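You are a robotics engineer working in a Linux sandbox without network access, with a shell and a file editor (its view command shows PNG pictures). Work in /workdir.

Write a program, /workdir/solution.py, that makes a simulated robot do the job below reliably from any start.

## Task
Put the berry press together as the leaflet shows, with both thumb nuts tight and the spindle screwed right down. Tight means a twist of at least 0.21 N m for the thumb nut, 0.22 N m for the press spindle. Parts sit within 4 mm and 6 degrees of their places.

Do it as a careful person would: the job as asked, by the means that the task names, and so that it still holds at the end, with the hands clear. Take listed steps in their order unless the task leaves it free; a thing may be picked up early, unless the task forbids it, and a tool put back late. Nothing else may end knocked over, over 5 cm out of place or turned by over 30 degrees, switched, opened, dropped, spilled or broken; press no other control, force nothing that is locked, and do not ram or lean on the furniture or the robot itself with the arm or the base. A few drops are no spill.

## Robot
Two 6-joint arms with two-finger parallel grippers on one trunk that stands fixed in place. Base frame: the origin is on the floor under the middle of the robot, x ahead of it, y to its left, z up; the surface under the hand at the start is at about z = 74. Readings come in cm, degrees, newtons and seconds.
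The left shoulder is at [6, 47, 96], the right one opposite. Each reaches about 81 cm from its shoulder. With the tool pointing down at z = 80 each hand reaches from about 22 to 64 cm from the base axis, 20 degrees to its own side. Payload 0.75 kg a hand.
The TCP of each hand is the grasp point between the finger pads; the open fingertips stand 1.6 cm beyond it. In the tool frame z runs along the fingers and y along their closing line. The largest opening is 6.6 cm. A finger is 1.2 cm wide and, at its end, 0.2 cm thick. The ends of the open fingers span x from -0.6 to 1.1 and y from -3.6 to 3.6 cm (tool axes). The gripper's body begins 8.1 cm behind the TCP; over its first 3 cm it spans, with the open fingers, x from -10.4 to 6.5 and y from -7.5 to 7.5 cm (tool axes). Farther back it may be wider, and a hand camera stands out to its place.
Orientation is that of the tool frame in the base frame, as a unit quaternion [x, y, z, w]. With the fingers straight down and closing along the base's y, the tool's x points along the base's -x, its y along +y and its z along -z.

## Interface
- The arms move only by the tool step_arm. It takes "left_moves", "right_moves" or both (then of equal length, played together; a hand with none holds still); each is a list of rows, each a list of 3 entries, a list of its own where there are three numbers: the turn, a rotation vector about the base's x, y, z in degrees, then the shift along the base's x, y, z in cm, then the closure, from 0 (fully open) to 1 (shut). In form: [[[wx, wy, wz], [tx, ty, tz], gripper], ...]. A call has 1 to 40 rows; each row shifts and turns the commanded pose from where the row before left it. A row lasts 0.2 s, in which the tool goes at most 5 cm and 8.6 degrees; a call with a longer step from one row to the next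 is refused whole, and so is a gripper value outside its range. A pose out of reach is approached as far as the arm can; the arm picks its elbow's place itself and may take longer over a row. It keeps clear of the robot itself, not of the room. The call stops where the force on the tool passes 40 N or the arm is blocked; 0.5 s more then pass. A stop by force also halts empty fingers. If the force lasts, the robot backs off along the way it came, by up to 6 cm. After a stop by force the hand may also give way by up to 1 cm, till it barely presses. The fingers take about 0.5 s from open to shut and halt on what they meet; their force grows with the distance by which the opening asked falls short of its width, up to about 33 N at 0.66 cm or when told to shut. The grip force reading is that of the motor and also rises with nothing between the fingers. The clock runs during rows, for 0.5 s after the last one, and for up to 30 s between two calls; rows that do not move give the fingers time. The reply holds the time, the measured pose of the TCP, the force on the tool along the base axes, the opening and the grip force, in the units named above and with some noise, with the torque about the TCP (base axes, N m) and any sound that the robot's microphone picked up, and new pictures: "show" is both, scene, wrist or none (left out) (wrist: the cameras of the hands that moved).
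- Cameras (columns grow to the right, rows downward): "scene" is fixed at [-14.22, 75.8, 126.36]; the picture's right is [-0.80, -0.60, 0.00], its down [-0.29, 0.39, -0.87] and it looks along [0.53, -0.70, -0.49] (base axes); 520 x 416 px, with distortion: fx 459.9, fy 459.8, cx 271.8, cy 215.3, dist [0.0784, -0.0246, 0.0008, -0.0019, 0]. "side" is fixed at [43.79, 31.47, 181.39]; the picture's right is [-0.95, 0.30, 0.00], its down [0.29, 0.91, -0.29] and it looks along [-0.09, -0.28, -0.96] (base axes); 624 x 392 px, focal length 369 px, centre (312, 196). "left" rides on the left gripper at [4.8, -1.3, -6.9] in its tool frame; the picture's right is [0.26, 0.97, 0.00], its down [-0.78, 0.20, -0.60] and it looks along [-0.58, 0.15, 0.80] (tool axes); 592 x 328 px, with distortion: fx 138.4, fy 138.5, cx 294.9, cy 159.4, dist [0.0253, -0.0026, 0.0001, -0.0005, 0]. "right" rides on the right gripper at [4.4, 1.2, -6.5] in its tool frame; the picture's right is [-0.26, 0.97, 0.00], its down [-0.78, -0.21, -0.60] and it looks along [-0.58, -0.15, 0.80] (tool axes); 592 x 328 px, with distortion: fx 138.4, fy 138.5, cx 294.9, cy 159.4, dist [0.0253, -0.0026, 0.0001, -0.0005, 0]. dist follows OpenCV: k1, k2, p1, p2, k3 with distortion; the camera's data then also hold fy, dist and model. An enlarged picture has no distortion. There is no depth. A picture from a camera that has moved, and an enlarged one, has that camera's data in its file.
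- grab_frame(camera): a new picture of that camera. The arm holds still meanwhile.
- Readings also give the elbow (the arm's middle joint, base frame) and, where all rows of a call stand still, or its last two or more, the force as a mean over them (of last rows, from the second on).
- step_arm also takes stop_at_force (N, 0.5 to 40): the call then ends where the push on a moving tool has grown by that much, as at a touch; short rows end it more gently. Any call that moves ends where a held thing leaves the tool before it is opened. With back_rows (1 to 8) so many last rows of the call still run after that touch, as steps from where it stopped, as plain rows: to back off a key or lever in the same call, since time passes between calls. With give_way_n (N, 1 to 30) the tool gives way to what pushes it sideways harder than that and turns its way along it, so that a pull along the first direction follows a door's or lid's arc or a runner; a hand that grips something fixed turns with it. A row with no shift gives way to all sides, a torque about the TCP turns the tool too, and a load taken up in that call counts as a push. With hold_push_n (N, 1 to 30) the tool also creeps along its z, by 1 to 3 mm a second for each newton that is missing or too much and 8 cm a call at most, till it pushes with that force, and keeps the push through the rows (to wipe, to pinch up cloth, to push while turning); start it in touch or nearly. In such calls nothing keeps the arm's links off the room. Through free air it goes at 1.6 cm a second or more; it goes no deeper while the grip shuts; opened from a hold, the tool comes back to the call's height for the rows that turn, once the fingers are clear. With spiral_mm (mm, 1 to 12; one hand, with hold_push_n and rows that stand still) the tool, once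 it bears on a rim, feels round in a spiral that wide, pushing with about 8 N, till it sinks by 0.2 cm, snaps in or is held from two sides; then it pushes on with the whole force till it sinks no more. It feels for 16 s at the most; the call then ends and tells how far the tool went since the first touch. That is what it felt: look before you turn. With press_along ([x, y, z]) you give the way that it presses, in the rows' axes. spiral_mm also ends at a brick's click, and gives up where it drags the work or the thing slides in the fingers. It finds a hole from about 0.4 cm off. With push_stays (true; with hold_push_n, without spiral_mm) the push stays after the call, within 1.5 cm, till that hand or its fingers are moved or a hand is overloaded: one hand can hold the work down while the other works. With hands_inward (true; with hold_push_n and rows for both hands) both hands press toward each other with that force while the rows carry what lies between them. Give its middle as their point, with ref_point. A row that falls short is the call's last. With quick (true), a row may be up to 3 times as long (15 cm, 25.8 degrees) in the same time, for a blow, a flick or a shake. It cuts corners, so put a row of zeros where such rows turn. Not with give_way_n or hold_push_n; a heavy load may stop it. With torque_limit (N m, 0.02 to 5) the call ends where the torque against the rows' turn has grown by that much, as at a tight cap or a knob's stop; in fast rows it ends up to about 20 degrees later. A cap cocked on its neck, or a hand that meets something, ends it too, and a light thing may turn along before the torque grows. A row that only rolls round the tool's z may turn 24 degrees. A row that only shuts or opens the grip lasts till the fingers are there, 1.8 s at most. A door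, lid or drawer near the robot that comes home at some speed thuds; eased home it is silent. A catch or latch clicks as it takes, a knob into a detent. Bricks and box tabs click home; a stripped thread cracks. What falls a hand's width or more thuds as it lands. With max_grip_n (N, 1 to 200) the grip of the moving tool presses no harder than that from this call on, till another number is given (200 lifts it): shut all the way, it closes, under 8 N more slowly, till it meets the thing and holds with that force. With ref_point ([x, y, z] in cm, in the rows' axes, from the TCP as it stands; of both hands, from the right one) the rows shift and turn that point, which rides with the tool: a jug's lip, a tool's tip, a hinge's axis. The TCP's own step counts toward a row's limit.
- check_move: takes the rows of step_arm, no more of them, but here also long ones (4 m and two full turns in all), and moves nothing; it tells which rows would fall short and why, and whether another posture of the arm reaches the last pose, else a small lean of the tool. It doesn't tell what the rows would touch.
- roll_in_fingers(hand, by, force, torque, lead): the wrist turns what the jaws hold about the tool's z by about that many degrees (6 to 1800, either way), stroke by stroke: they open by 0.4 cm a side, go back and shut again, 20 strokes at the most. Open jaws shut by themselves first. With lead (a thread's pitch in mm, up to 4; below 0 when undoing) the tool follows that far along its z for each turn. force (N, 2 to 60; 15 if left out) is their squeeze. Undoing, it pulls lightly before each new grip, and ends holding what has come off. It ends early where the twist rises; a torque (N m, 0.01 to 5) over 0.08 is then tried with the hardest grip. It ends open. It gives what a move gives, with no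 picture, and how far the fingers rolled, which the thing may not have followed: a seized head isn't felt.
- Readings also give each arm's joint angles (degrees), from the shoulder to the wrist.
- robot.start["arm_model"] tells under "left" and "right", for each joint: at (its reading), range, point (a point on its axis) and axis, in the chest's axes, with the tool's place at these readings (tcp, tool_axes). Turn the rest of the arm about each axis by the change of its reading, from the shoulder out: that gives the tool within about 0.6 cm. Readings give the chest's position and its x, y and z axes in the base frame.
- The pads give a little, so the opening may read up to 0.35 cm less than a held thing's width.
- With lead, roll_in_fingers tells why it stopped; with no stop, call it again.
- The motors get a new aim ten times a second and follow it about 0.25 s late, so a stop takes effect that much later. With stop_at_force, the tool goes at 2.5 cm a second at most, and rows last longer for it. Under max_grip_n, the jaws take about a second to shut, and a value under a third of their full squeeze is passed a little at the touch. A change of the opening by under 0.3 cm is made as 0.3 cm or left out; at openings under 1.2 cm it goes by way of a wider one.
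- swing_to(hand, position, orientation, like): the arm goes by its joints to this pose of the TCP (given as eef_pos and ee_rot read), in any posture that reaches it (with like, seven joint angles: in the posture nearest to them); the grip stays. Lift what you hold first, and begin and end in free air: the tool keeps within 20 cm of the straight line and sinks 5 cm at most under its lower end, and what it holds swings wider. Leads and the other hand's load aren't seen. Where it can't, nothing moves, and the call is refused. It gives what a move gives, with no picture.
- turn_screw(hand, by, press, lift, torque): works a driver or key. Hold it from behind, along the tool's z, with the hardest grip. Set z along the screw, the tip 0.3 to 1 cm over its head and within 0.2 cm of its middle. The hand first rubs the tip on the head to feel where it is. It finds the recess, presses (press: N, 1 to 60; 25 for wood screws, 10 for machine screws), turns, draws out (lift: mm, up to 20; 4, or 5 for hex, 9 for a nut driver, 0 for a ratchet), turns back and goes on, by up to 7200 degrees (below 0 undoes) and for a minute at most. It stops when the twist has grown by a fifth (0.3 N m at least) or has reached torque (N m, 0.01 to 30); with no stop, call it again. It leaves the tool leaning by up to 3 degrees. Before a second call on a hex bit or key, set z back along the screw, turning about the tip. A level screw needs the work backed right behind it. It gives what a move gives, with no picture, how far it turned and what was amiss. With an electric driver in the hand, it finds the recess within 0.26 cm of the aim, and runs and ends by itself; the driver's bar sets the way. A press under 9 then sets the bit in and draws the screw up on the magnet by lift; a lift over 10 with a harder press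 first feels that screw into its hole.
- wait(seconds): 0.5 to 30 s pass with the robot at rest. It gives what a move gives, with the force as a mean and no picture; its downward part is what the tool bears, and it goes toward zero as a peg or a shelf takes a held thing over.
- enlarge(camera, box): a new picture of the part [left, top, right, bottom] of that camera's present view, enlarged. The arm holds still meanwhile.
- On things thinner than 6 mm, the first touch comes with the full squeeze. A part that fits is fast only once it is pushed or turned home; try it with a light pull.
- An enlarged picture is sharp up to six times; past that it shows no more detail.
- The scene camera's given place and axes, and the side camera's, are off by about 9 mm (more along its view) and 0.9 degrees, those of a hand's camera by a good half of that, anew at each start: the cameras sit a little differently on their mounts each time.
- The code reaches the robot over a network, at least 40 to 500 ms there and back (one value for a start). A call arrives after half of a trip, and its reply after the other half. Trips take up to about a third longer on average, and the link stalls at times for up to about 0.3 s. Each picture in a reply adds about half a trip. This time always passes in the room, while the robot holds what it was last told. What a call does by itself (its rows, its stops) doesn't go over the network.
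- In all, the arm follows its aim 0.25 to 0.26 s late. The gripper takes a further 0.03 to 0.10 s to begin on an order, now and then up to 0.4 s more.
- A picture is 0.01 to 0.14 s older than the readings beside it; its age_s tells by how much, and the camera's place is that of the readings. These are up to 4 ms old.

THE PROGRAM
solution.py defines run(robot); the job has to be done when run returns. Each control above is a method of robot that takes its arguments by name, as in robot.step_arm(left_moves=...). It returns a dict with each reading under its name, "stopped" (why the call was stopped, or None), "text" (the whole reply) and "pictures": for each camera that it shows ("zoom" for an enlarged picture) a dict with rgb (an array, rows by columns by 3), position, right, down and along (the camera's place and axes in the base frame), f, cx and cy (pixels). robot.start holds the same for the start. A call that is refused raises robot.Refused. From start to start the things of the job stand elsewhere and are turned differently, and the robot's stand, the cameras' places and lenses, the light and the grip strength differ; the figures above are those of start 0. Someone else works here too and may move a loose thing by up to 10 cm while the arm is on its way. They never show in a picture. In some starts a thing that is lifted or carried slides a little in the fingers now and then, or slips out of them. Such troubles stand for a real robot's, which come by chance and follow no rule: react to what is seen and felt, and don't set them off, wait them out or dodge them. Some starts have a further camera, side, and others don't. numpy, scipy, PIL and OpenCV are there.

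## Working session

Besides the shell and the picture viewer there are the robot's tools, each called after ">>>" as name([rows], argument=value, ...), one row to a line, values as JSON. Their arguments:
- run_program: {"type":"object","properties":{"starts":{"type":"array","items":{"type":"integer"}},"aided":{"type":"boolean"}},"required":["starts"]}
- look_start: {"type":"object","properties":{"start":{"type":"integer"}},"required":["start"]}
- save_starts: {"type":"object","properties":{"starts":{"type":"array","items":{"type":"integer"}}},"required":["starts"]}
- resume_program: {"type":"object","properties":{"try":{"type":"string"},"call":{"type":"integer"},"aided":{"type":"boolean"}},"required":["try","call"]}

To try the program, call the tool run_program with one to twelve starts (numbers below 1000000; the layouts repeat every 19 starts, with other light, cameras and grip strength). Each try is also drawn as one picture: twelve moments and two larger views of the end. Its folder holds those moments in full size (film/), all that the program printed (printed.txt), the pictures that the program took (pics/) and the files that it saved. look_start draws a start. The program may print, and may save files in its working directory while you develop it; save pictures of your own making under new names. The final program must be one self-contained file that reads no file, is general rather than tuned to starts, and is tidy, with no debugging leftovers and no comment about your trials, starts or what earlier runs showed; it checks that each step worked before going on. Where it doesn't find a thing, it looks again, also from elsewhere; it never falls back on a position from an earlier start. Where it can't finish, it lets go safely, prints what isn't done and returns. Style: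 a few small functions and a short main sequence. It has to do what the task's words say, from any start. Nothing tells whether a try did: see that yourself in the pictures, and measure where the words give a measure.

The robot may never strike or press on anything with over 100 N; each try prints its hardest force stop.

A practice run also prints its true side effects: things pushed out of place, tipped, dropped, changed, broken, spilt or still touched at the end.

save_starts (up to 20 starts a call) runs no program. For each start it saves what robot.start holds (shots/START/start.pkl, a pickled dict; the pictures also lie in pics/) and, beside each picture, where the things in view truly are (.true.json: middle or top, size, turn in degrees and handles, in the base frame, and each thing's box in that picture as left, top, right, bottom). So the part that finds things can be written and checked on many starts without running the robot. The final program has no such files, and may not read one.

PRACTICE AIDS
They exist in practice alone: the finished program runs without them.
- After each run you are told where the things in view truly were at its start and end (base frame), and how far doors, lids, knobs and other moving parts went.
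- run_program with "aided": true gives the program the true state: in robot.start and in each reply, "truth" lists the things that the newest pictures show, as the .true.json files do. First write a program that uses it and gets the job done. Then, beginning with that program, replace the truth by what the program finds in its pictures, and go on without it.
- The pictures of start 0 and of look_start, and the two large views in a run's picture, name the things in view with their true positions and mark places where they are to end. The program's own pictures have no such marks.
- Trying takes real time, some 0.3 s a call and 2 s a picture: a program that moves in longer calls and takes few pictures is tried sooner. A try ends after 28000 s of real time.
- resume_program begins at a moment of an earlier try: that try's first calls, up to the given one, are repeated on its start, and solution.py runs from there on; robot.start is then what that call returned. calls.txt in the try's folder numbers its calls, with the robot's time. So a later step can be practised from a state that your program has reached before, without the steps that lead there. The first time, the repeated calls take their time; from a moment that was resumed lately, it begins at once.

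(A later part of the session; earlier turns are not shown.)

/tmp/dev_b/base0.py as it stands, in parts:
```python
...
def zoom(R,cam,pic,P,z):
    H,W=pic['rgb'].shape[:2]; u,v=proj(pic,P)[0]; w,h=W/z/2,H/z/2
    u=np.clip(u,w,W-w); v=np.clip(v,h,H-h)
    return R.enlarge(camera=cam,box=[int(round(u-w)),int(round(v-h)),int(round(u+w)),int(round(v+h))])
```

View /workdir/runs/044_start1004/film.png

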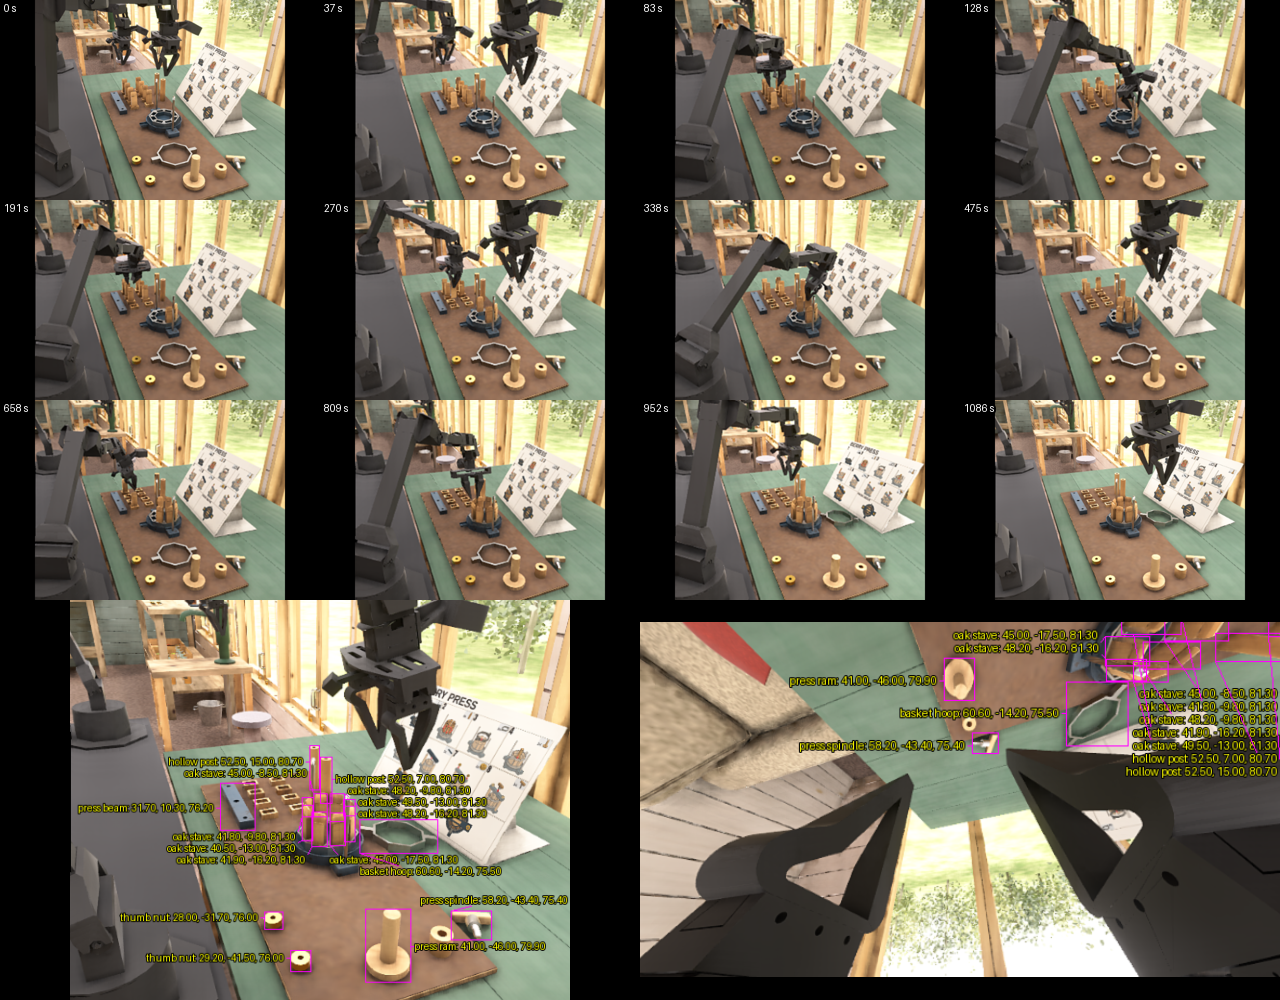

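View /workdir/runs/044_start1006/film.png

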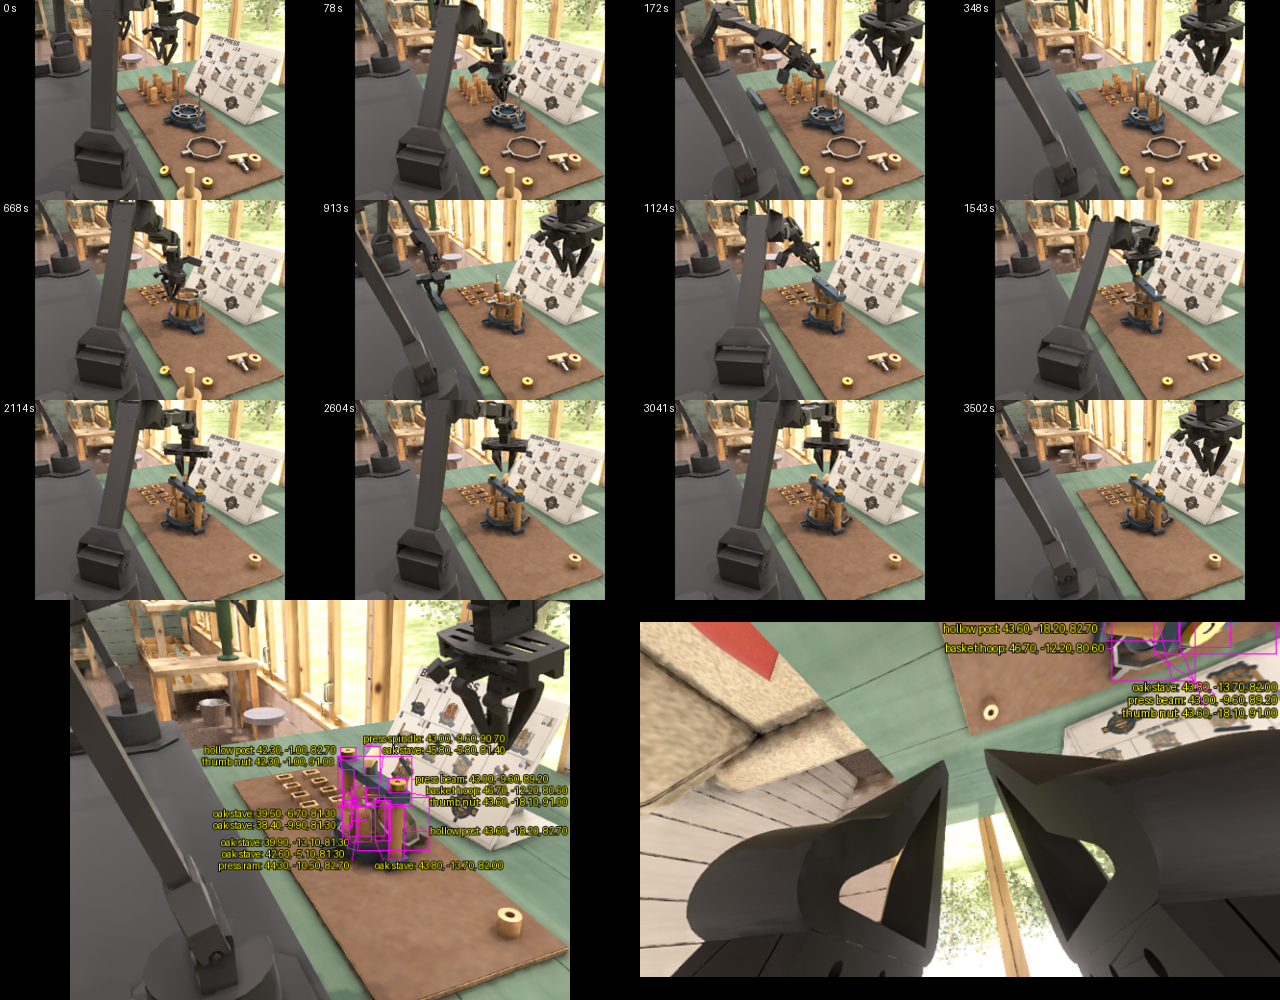

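```bash
cd /workdir; cat m.sh lm.sh bm.sh; ls runs/044_start1004/pics | sed -n '440,520p' | grep png | tr '\n' ' '; cat runs/044_start1004/pics/$(ls runs/044_start1004/pics | grep zoom.json | tail -1)
```

```text
#!/bin/bash
# m.sh run pattern cols [scale] : montage of overlays
python - "$@" <<'P'
import sys,glob,cv2; sys.path.insert(0,'/workdir/dev'); from ld import mont
fs=[]
for p in sys.argv[2].split(','): fs+=sorted(glob.glob(f'/workdir/runs/{sys.argv[1]}/ov/{p.zfill(4) if p.isdigit() else p}.jpg'))
print([f.split('/')[-1][:-4] for f in fs]); mont([cv2.imread(f) for f in fs],int(sys.argv[3]),rgb=False,s=float(sys.argv[4]) if len(sys.argv)>4 else 1)
P
#!/bin/bash
# lm.sh run from to : log with torques
awk -v a=$2 -v b=$3 '{n=substr($1,2)+0; if(n>=a&&n<=b)print}' runs/$1/log.txt | sed 's/  */ /g; s/\[ /[/g; s/ \]/]/g; s/ hand \[[^]]*\]//; s/ lead \[[^]]*\]//; s/ [0-9]*s\]/]/; s/\([^0-9]\)0\./\1./g; s/follow/f/; s/ \[[^]]*\] at / at /' | cut -c1-220
#!/bin/bash
# base movements in a run
python - $1 <<'P'
import re,sys,numpy as np
last=None;plan=''
for l in open(f'/workdir/runs/{sys.argv[1]}/log.txt'):
    if 'PLAN' in l or 'STROKE' in l: plan=re.sub(r'\s+',' ',l)[:130]
    m=re.search(r'^\[(\d+).* look .*base \[([^\]]*)\]$',l.strip())
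    if m:
        b=np.array(m[2].split(),float)
        if last is not None and (np.abs(b-last)*[1,1,.2]).max()>.4 and 'PLAN base' not in plan: print(m[1],last,'->',b,plan)
        last=b
P
494_zoom.png 496_right.png 497_zoom.png 498_zoom.png 505_right.png 506_zoom.png 507_zoom.png 511_right.png 512_zoom.png 513_zoom.png 515_right.png 516_zoom.png 517_zoom.png 519_right.png 520_zoom.png 521_zoom.png 528_right.png 529_zoom.png 530_zoom.png 536_right.png 537_zoom.png 538_zoom.png 545_right.png 546_zoom.png 547_zoom.png 553_right.png 554_zoom.png 555_zoom.png 563_right.png 564_zoom.png 565_zoom.png 576_right.png 577_zoom.png 578_zoom.png 581_right.png 582_zoom.png 583_zoom.png 585_right.png 586_zoom.png 587_zoom.png 589_right.png {"position": [11.42, -92.22, 127.28], "right": [0.9246, -0.3808, 0.0], "down": [-0.1703, -0.4134, -0.8945], "along": [0.3407, 0.8271, -0.4471], "f": 1375.5, "cx": 275.0, "cy": 177.6, "age_s": 0.1}
```

```bash
cd /workdir; cat > pm.py <<'EOF'
# pm.py run first last [cols] [height] : montage of a final-file run's pictures
import sys,glob,cv2,numpy as np
run,a,b=sys.argv[1],int(sys.argv[2]),int(sys.argv[3]); cols=int(sys.argv[4]) if len(sys.argv)>4 else 3; H=int(sys.argv[5]) if len(sys.argv)>5 else 260
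fs=sorted((int(f.split('/')[-1].split('_')[0]),f) for f in glob.glob(f'/workdir/runs/{run}/pics/*.png'))
ims=[]
for n,f in fs:
    if a<=n<=b:
        im=cv2.imread(f); im=cv2.resize(im,(im.shape[1]*H//im.shape[0],H),interpolation=cv2.INTER_AREA); W=592*H//328
        c=np.zeros((H,W,3),np.uint8); c[:,:im.shape[1]]=im[:,:W]; cv2.putText(c,f.split('/')[-1][:-4],(4,16),0,.55,(0,255,255),2); ims.append(c)
while len(ims)%cols: ims.append(0*ims[0])
cv2.imwrite('/tmp/m.png',np.vstack([np.hstack(ims[i:i+cols]) for i in range(0,len(ims),cols)])); print(len(ims))
EOF
python pm.py 044_start1004 528 583 3 230
```

```text
21
```

View /tmp/m.png

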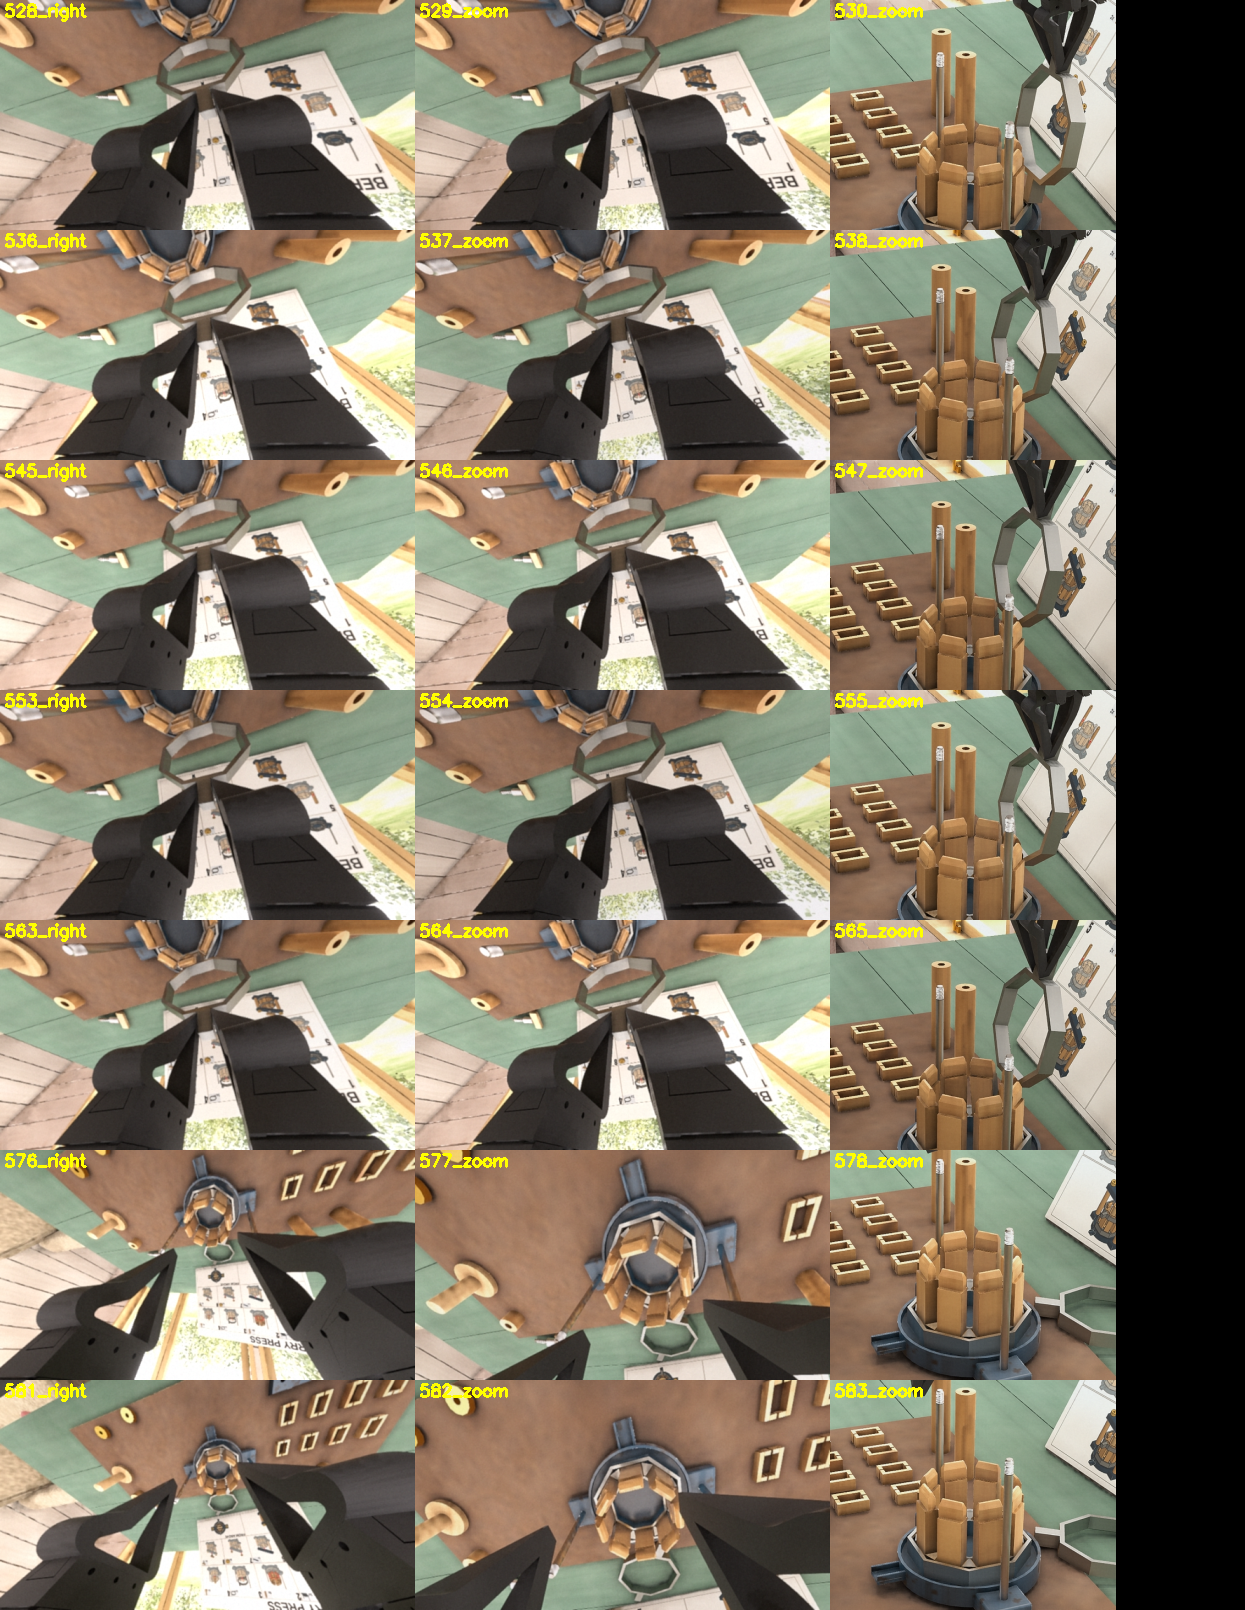

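```bash
cd /workdir; python pm.py 044_start1004 490 530 3 260; sed -n 455,482p runs/044_start1004/calls.txt | tr '\n' ';'
```

```text
21
455 801.9 s step_arm;456 802.3 s grab_frame;457 803.2 s enlarge;458 803.8 s enlarge;459 806.7 s step_arm;460 809.4 s step_arm;461 809.7 s grab_frame;462 810.6 s enlarge;463 811.2 s enlarge;464 818.2 s step_arm;465 818.6 s grab_frame;466 819.5 s enlarge;467 820.1 s enlarge;468 824.7 s step_arm;469 825.1 s grab_frame;470 825.8 s enlarge;471 826.3 s enlarge;472 828.5 s step_arm;473 830.6 s step_arm;474 832.1 s step_arm;475 833.6 s step_arm;476 835.6 s step_arm;477 840.4 s step_arm;478 840.8 s grab_frame;479 841.5 s enlarge;480 842.1 s enlarge;481 845.9 s step_arm;482 848.4 s step_arm;
```

View /tmp/m.png

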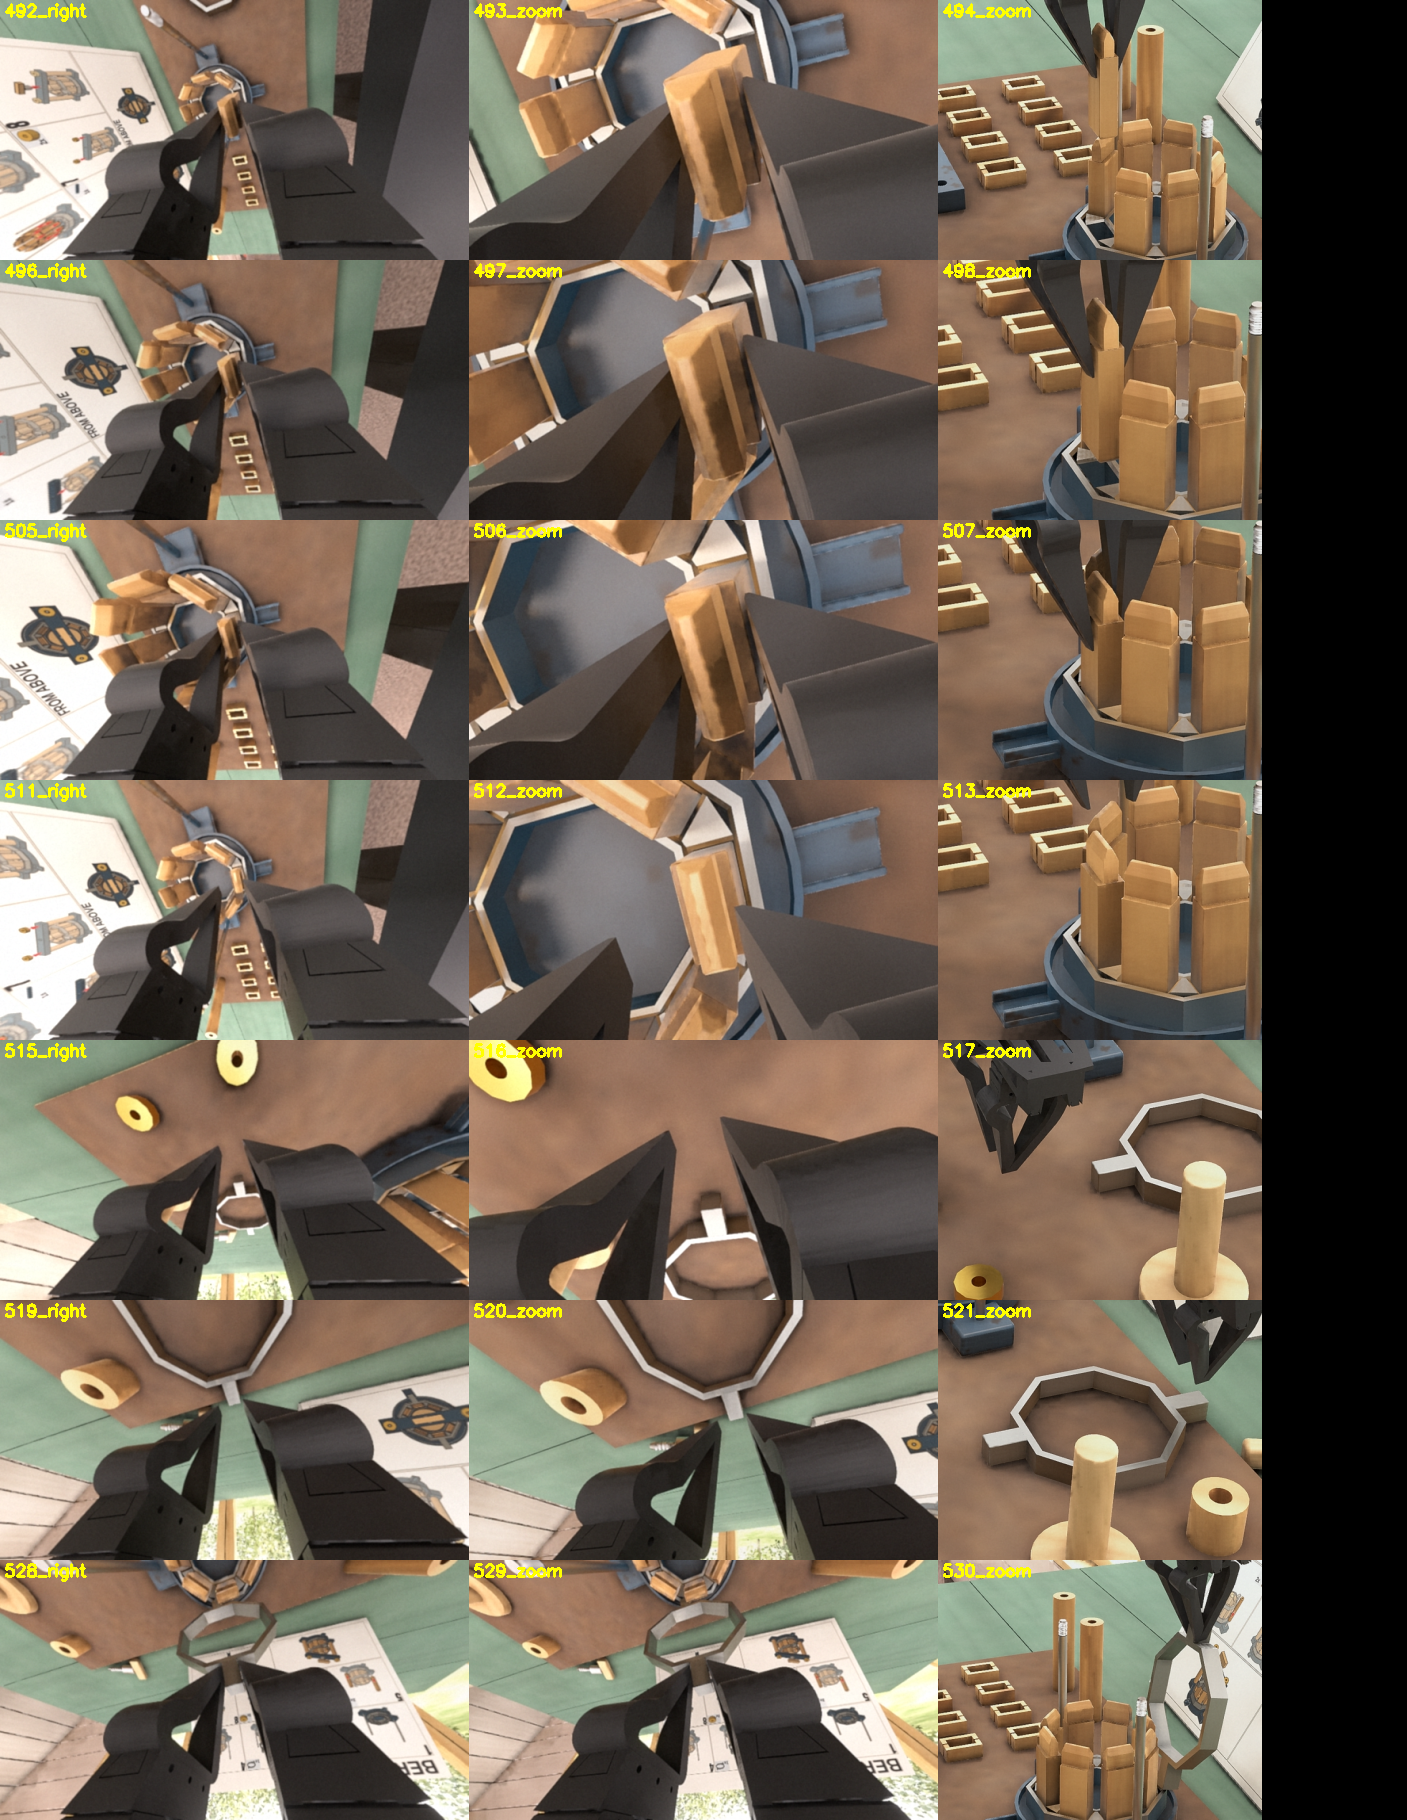

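```bash
cd /workdir; grep -n wait runs/044_start1006/calls.txt | head -30 | tr '\n' ';'; echo; grep -n wait runs/044_start1009/calls.txt | head -30 | tr '\n' ';'; cat > idx.py <<'EOF'
# picture numbers for call numbers
import sys,glob
run=sys.argv[1]; calls=[l.split() for l in open(f'/workdir/runs/{run}/calls.txt')]
pics=sorted(int(f.split('/')[-1].split('_')[0]) for f in glob.glob(f'/workdir/runs/{run}/pics/*.png'))
pc=[c for c in calls if c[3] in('enlarge','grab_frame')]; pics=pics[len(pics)-len(pc):]
a,b=int(sys.argv[2]),int(sys.argv[3]); m={c[0]:p for c,p in zip(pc,pics)}
print(' '.join(f"{c[0]}:{c[1]}:{c[3][:4]}"+(f'={m[c[0]]}' if c[0] in m else '') for c in calls if a<=int(c[0])<=b))
EOF
```

```text
671:671 970.3 s wait;673:673 973.1 s wait;675:675 976.0 s wait;677:677 978.8 s wait;1083:1083 1604.2 s wait;1114:1114 1654.5 s wait;1127:1127 1679.3 s wait;1258:1258 1965.4 s wait;1269:1269 1980.3 s wait;
764:764 1088.0 s wait;766:766 1091.1 s wait;768:768 1094.1 s wait;799:799 1128.5 s wait;835:835 1169.5 s wait;837:837 1172.8 s wait;1180:1180 1769.5 s wait;1197:1197 1793.2 s wait;1208:1208 1807.3 s wait;1345:1345 2102.6 s wait;1356:1356 2118.7 s wait;1399:1399 2194.4 s wait;1575:1575 2554.2 s wait;1586:1586 2568.0 s wait;
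```

```bash
cd /workdir; python idx.py 044_start1006 640 705; echo; python idx.py 044_start1009 735 850
```

```text
640:928.7:enla=694 641:928.9:enla=695 642:930.9:step 643:932.5:step 644:933.9:step 645:934.1:grab=699 646:934.4:enla=700 647:934.5:enla=701 648:936.7:step 649:938.5:step 650:938.6:grab=704 651:939.0:enla=705 652:939.2:enla=706 653:943.9:step 654:945.1:step 655:945.2:grab=709 656:945.9:enla=710 657:946.0:enla=711 658:947.3:enla=712 659:947.5:enla=713 660:953.1:step 661:959.1:step 662:960.4:step 663:960.5:grab=717 664:960.9:enla=718 665:961.1:enla=720 666:962.9:step 667:964.7:step 668:966.0:step 669:967.6:step 670:969.1:step 671:970.3:wait 672:971.9:step 673:973.1:wait 674:974.7:step 675:976.0:wait 676:977.5:step 677:978.8:wait 678:980.8:step 679:983.2:step 680:983.4:grab=735 681:983.7:enla=736 682:983.9:enla=737 683:985.9:step 684:986.0:grab=739 685:986.4:enla=740 686:986.6:enla=741 687:988.7:step 688:990.4:step 689:991.8:step 690:991.9:grab=745 691:992.2:enla=746 692:992.4:enla=747 693:994.3:step 694:996.1:step 695:996.3:grab=750 696:996.6:enla=751 697:996.8:enla=752 698:999.6:step 699:999.7:grab=754 700:1000.1:enla=755 701:1000.3:enla=756 702:1002.2:step 703:1004.0:step 704:1005.3:step 705:1006.9:step

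735:1044.7:step 736:1046.1:step 737:1047.6:step 738:1049.3:step 739:1051.1:step 740:1053.2:step 741:1055.2:step 742:1057.3:step 743:1059.4:step 744:1060.8:step 745:1061.0:grab=801 746:1061.6:enla=802 747:1061.9:enla=803 748:1064.4:step 749:1067.3:step 750:1067.4:grab=806 751:1068.0:enla=807 752:1068.2:enla=808 753:1074.9:step 754:1076.1:step 755:1076.3:grab=812 756:1076.8:enla=813 757:1077.0:enla=814 758:1078.9:step 759:1080.8:step 760:1082.0:step 761:1083.3:step 762:1085.0:step 763:1086.8:step 764:1088.0:wait 765:1089.8:step 766:1091.1:wait 767:1092.8:step 768:1094.1:wait 769:1096.7:step 770:1096.9:grab=827 771:1097.2:enla=828 772:1097.5:enla=829 773:1099.8:step 774:1099.9:grab=831 775:1100.3:enla=832 776:1100.5:enla=833 777:1102.6:step 778:1104.0:step 779:1105.5:step 780:1107.0:step 781:1107.1:grab=838 782:1107.5:enla=839 783:1107.7:enla=840 784:1109.6:step 785:1111.5:step 786:1111.7:grab=843 787:1112.1:enla=844 788:1112.3:enla=845 789:1116.4:step 790:1116.5:grab=847 791:1116.9:enla=848 792:1117.2:enla=849 793:1119.3:step 794:1120.6:step 795:1122.4:step 796:1123.7:step 797:1125.3:step 798:1127.2:step 799:1128.5:wait 800:1130.5:step 801:1130.7:grab=858 802:1131.1:enla=859 803:1131.3:enla=860 804:1133.7:step 805:1135.0:step 806:1136.2:step 807:1137.5:step 808:1137.7:grab=866 809:1138.0:enla=867 810:1138.2:enla=868 811:1140.6:step 812:1142.4:step 813:1143.8:step 814:1145.3:step 815:1145.5:grab=873 816:1145.9:enla=874 817:1146.2:enla=875 818:1148.4:step 819:1150.3:step 820:1150.4:grab=878 821:1150.8:enla=879 822:1151.0:enla=880 823:1155.0:step 824:1155.2:grab=882 825:1155.6:enla=883 826:1155.8:enla=884 827:1158.0:step 828:1159.2:step 829:1161.1:step 830:1162.3:step 831:1163.6:step 832:1164.8:step 833:1166.5:step 834:1168.2:step 835:1169.5:wait 836:1171.5:step 837:1172.8:wait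 838:1174.9:step 839:1176.9:step 840:1177.1:grab=898 841:1177.5:enla=899 842:1177.7:enla=900 843:1180.0:step 844:1181.3:step 845:1181.5:grab=903 846:1181.9:enla=904 847:1182.1:enla=905 848:1184.4:step 849:1186.3:step 850:1187.7:step
```

```bash
cd /workdir; python pm.py 044_start1006 694 747 3 250; cp /tmp/m.png /tmp/m1.png; python pm.py 044_start1009 801 860 3 200
```

```text
27
27
```

View /tmp/m1.png

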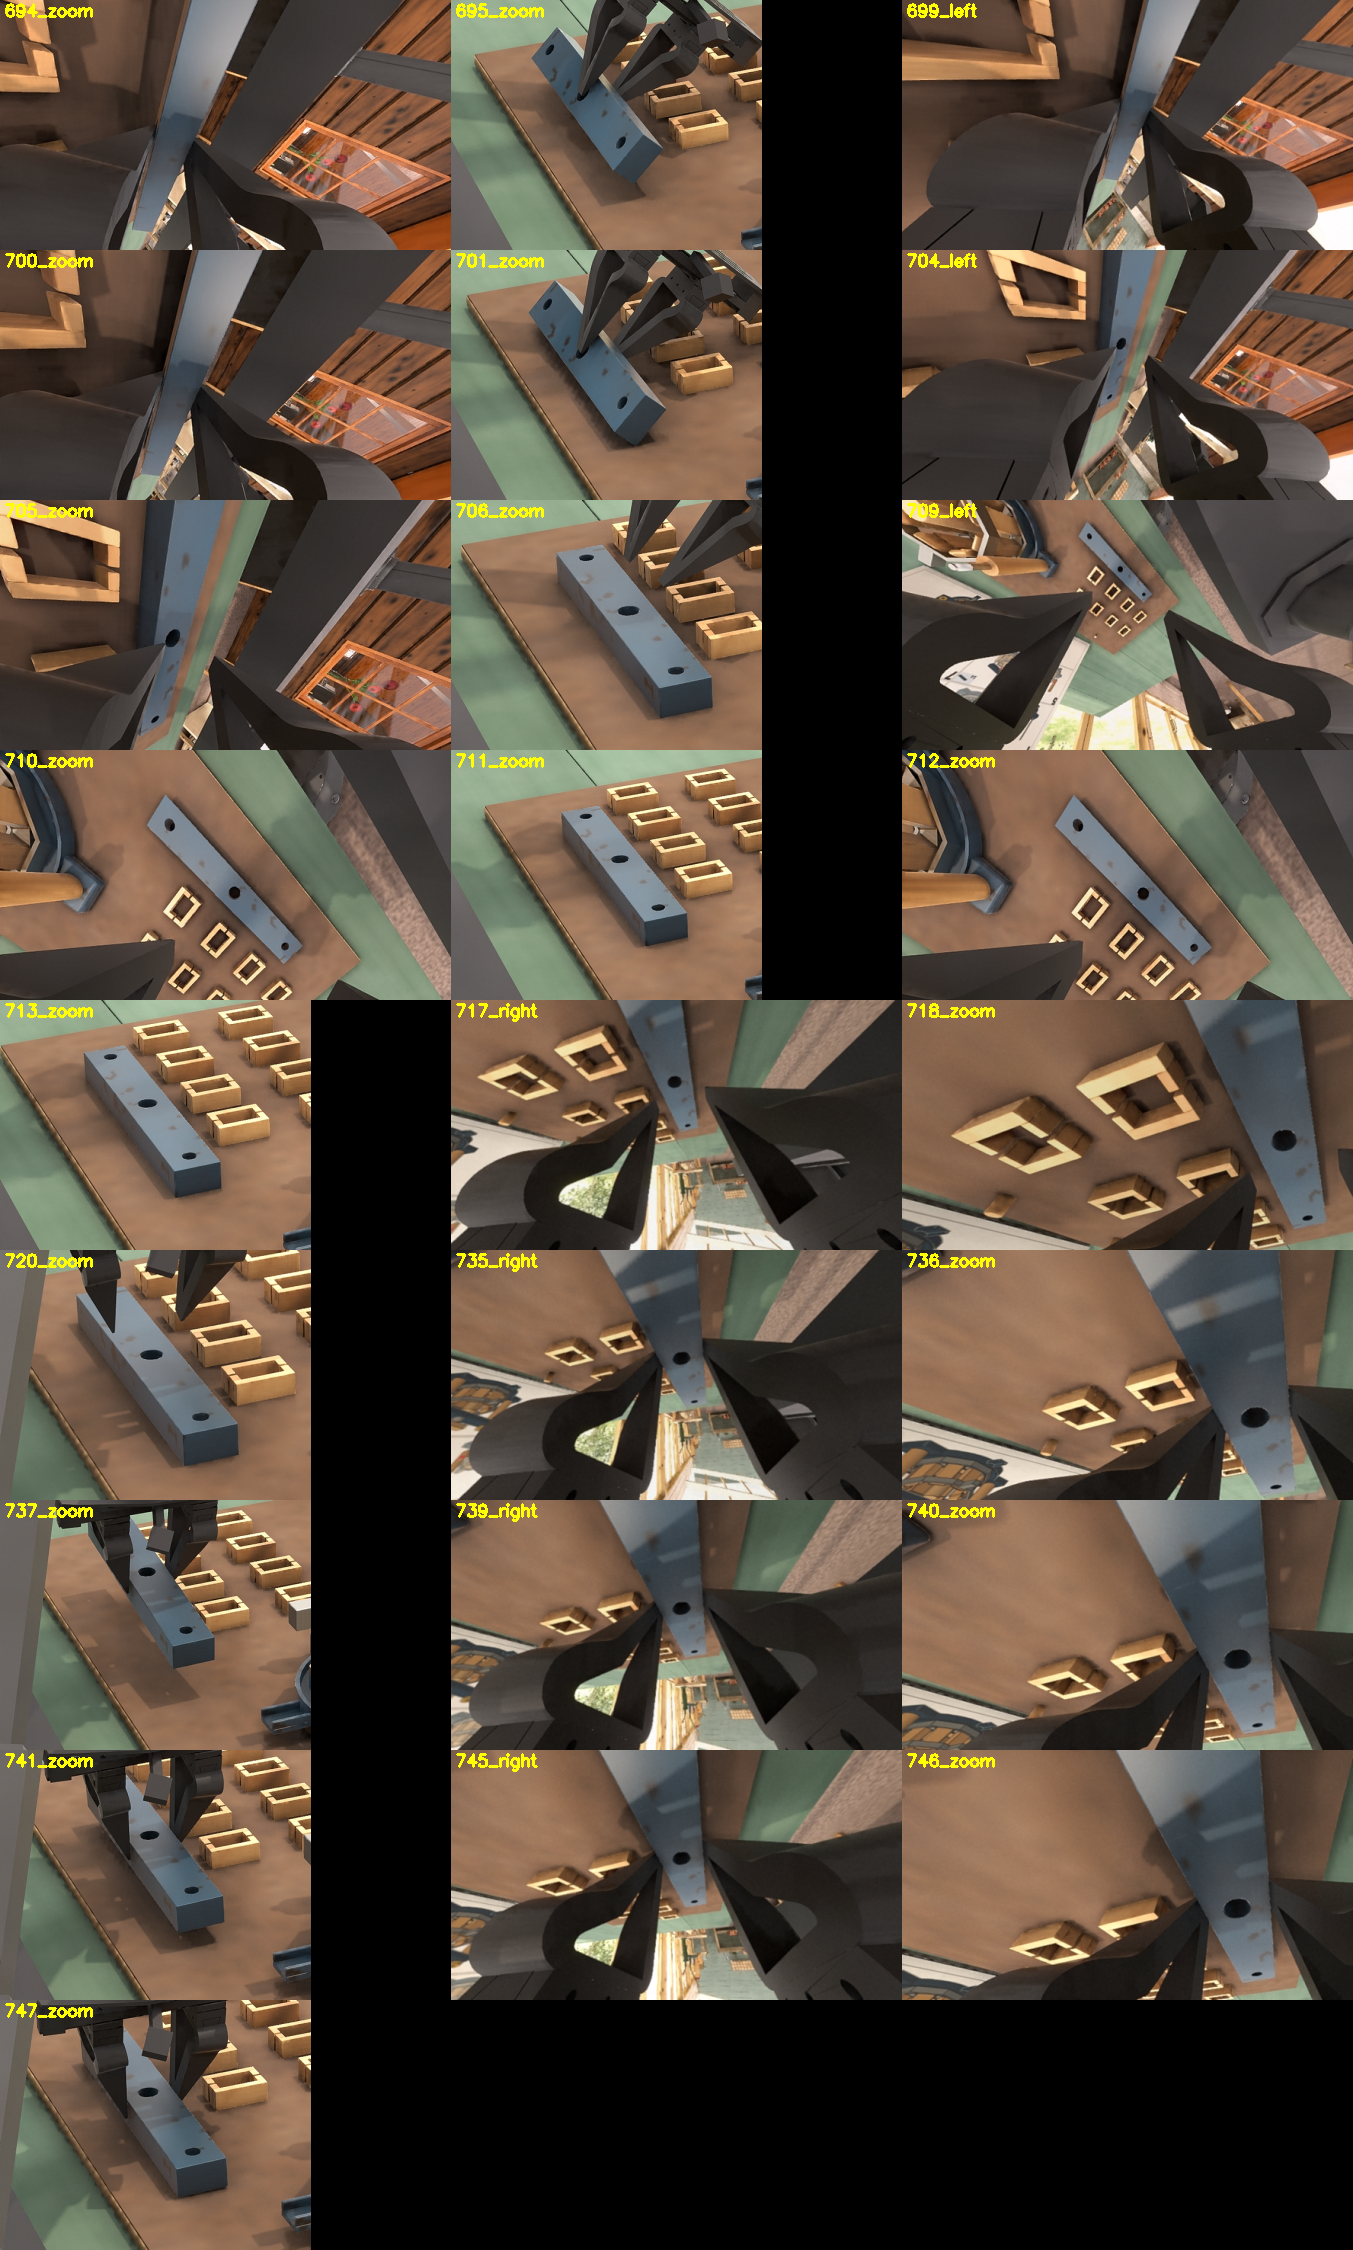

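```bash
cd /workdir; cat > pe.py <<'EOF'
# pe.py run first last every [cols] [H]: montage of the fixed camera's pictures
import sys,glob,cv2,numpy as np
run,a,b,ev=sys.argv[1],int(sys.argv[2]),int(sys.argv[3]),int(sys.argv[4]); cols=int(sys.argv[5]) if len(sys.argv)>5 else 6; H=int(sys.argv[6]) if len(sys.argv)>6 else 200
fs=sorted((int(f.split('/')[-1].split('_')[0]),f) for f in glob.glob(f'/workdir/runs/{run}/pics/*zoom.png'))
ims=[]
for n,f in fs:
    if a<=n<=b:
        im=cv2.imread(f)
        if im.shape[1]/im.shape[0]>1.5: continue
        im=cv2.resize(im,(H*5//4,H),interpolation=cv2.INTER_AREA); cv2.putText(im,str(n),(4,16),0,.55,(0,255,255),2); ims.append(im)
ims=ims[::ev]
while len(ims)%cols: ims.append(0*ims[0])
cv2.imwrite('/tmp/m.png',np.vstack([np.hstack(ims[i:i+cols]) for i in range(0,len(ims),cols)])); print(len(ims))
EOF
cp /tmp/m.png /tmp/m2.png; python pe.py 044_start1006 760 1500 3; ls runs/044_start1006/pics | sort -n | tail -1
```

```text
30
2683_zoom.png
```

View /tmp/m.png

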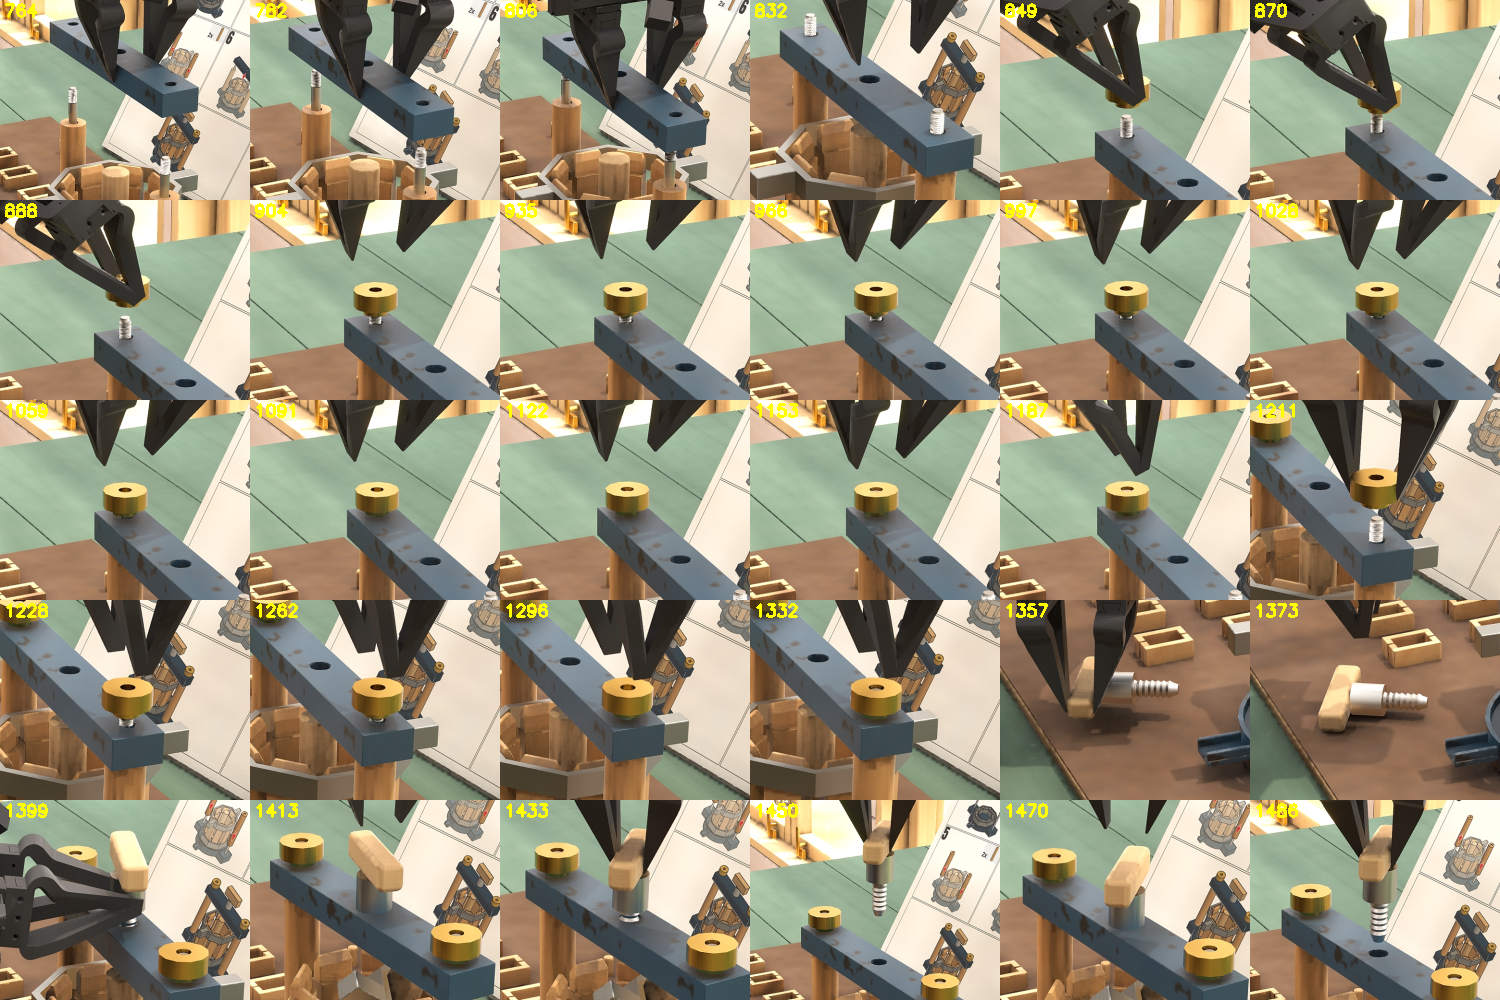

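```bash
cd /workdir; python pm.py 044_start1006 1380 1425 3 260; python idx.py 044_start1006 1305 1350
```

```text
24
1305:2034.6:step 1306:2035.8:step 1307:2037.0:step 1308:2039.1:step 1309:2040.3:step 1310:2041.5:step 1311:2042.8:step 1312:2044.4:step 1313:2052.7:step 1314:2052.8:grab=1383 1315:2053.3:enla=1384 1316:2053.5:enla=1385 1317:2055.9:step 1318:2056.0:grab=1387 1319:2056.5:enla=1388 1320:2056.7:enla=1389 1321:2058.8:step 1322:2060.0:step 1323:2061.3:step 1324:2062.5:step 1325:2064.2:step 1326:2065.6:step 1327:2067.0:step 1328:2067.2:grab=1397 1329:2067.7:enla=1398 1330:2067.9:enla=1399 1331:2069.9:step 1332:2071.9:step 1333:2072.0:grab=1402 1334:2074.4:enla=1403 1335:2074.7:enla=1404 1336:2078.8:step 1337:2084.7:step 1338:2084.8:grab=1407 1339:2087.2:enla=1408 1340:2087.4:enla=1409 1341:2090.7:step 1342:2091.1:grab=1411 1343:2091.6:enla=1412 1344:2091.8:enla=1413 1345:2094.1:step 1346:2096.2:step 1347:2097.4:step 1348:2099.8:step 1349:2102.7:step 1350:2102.8:grab=1419
```

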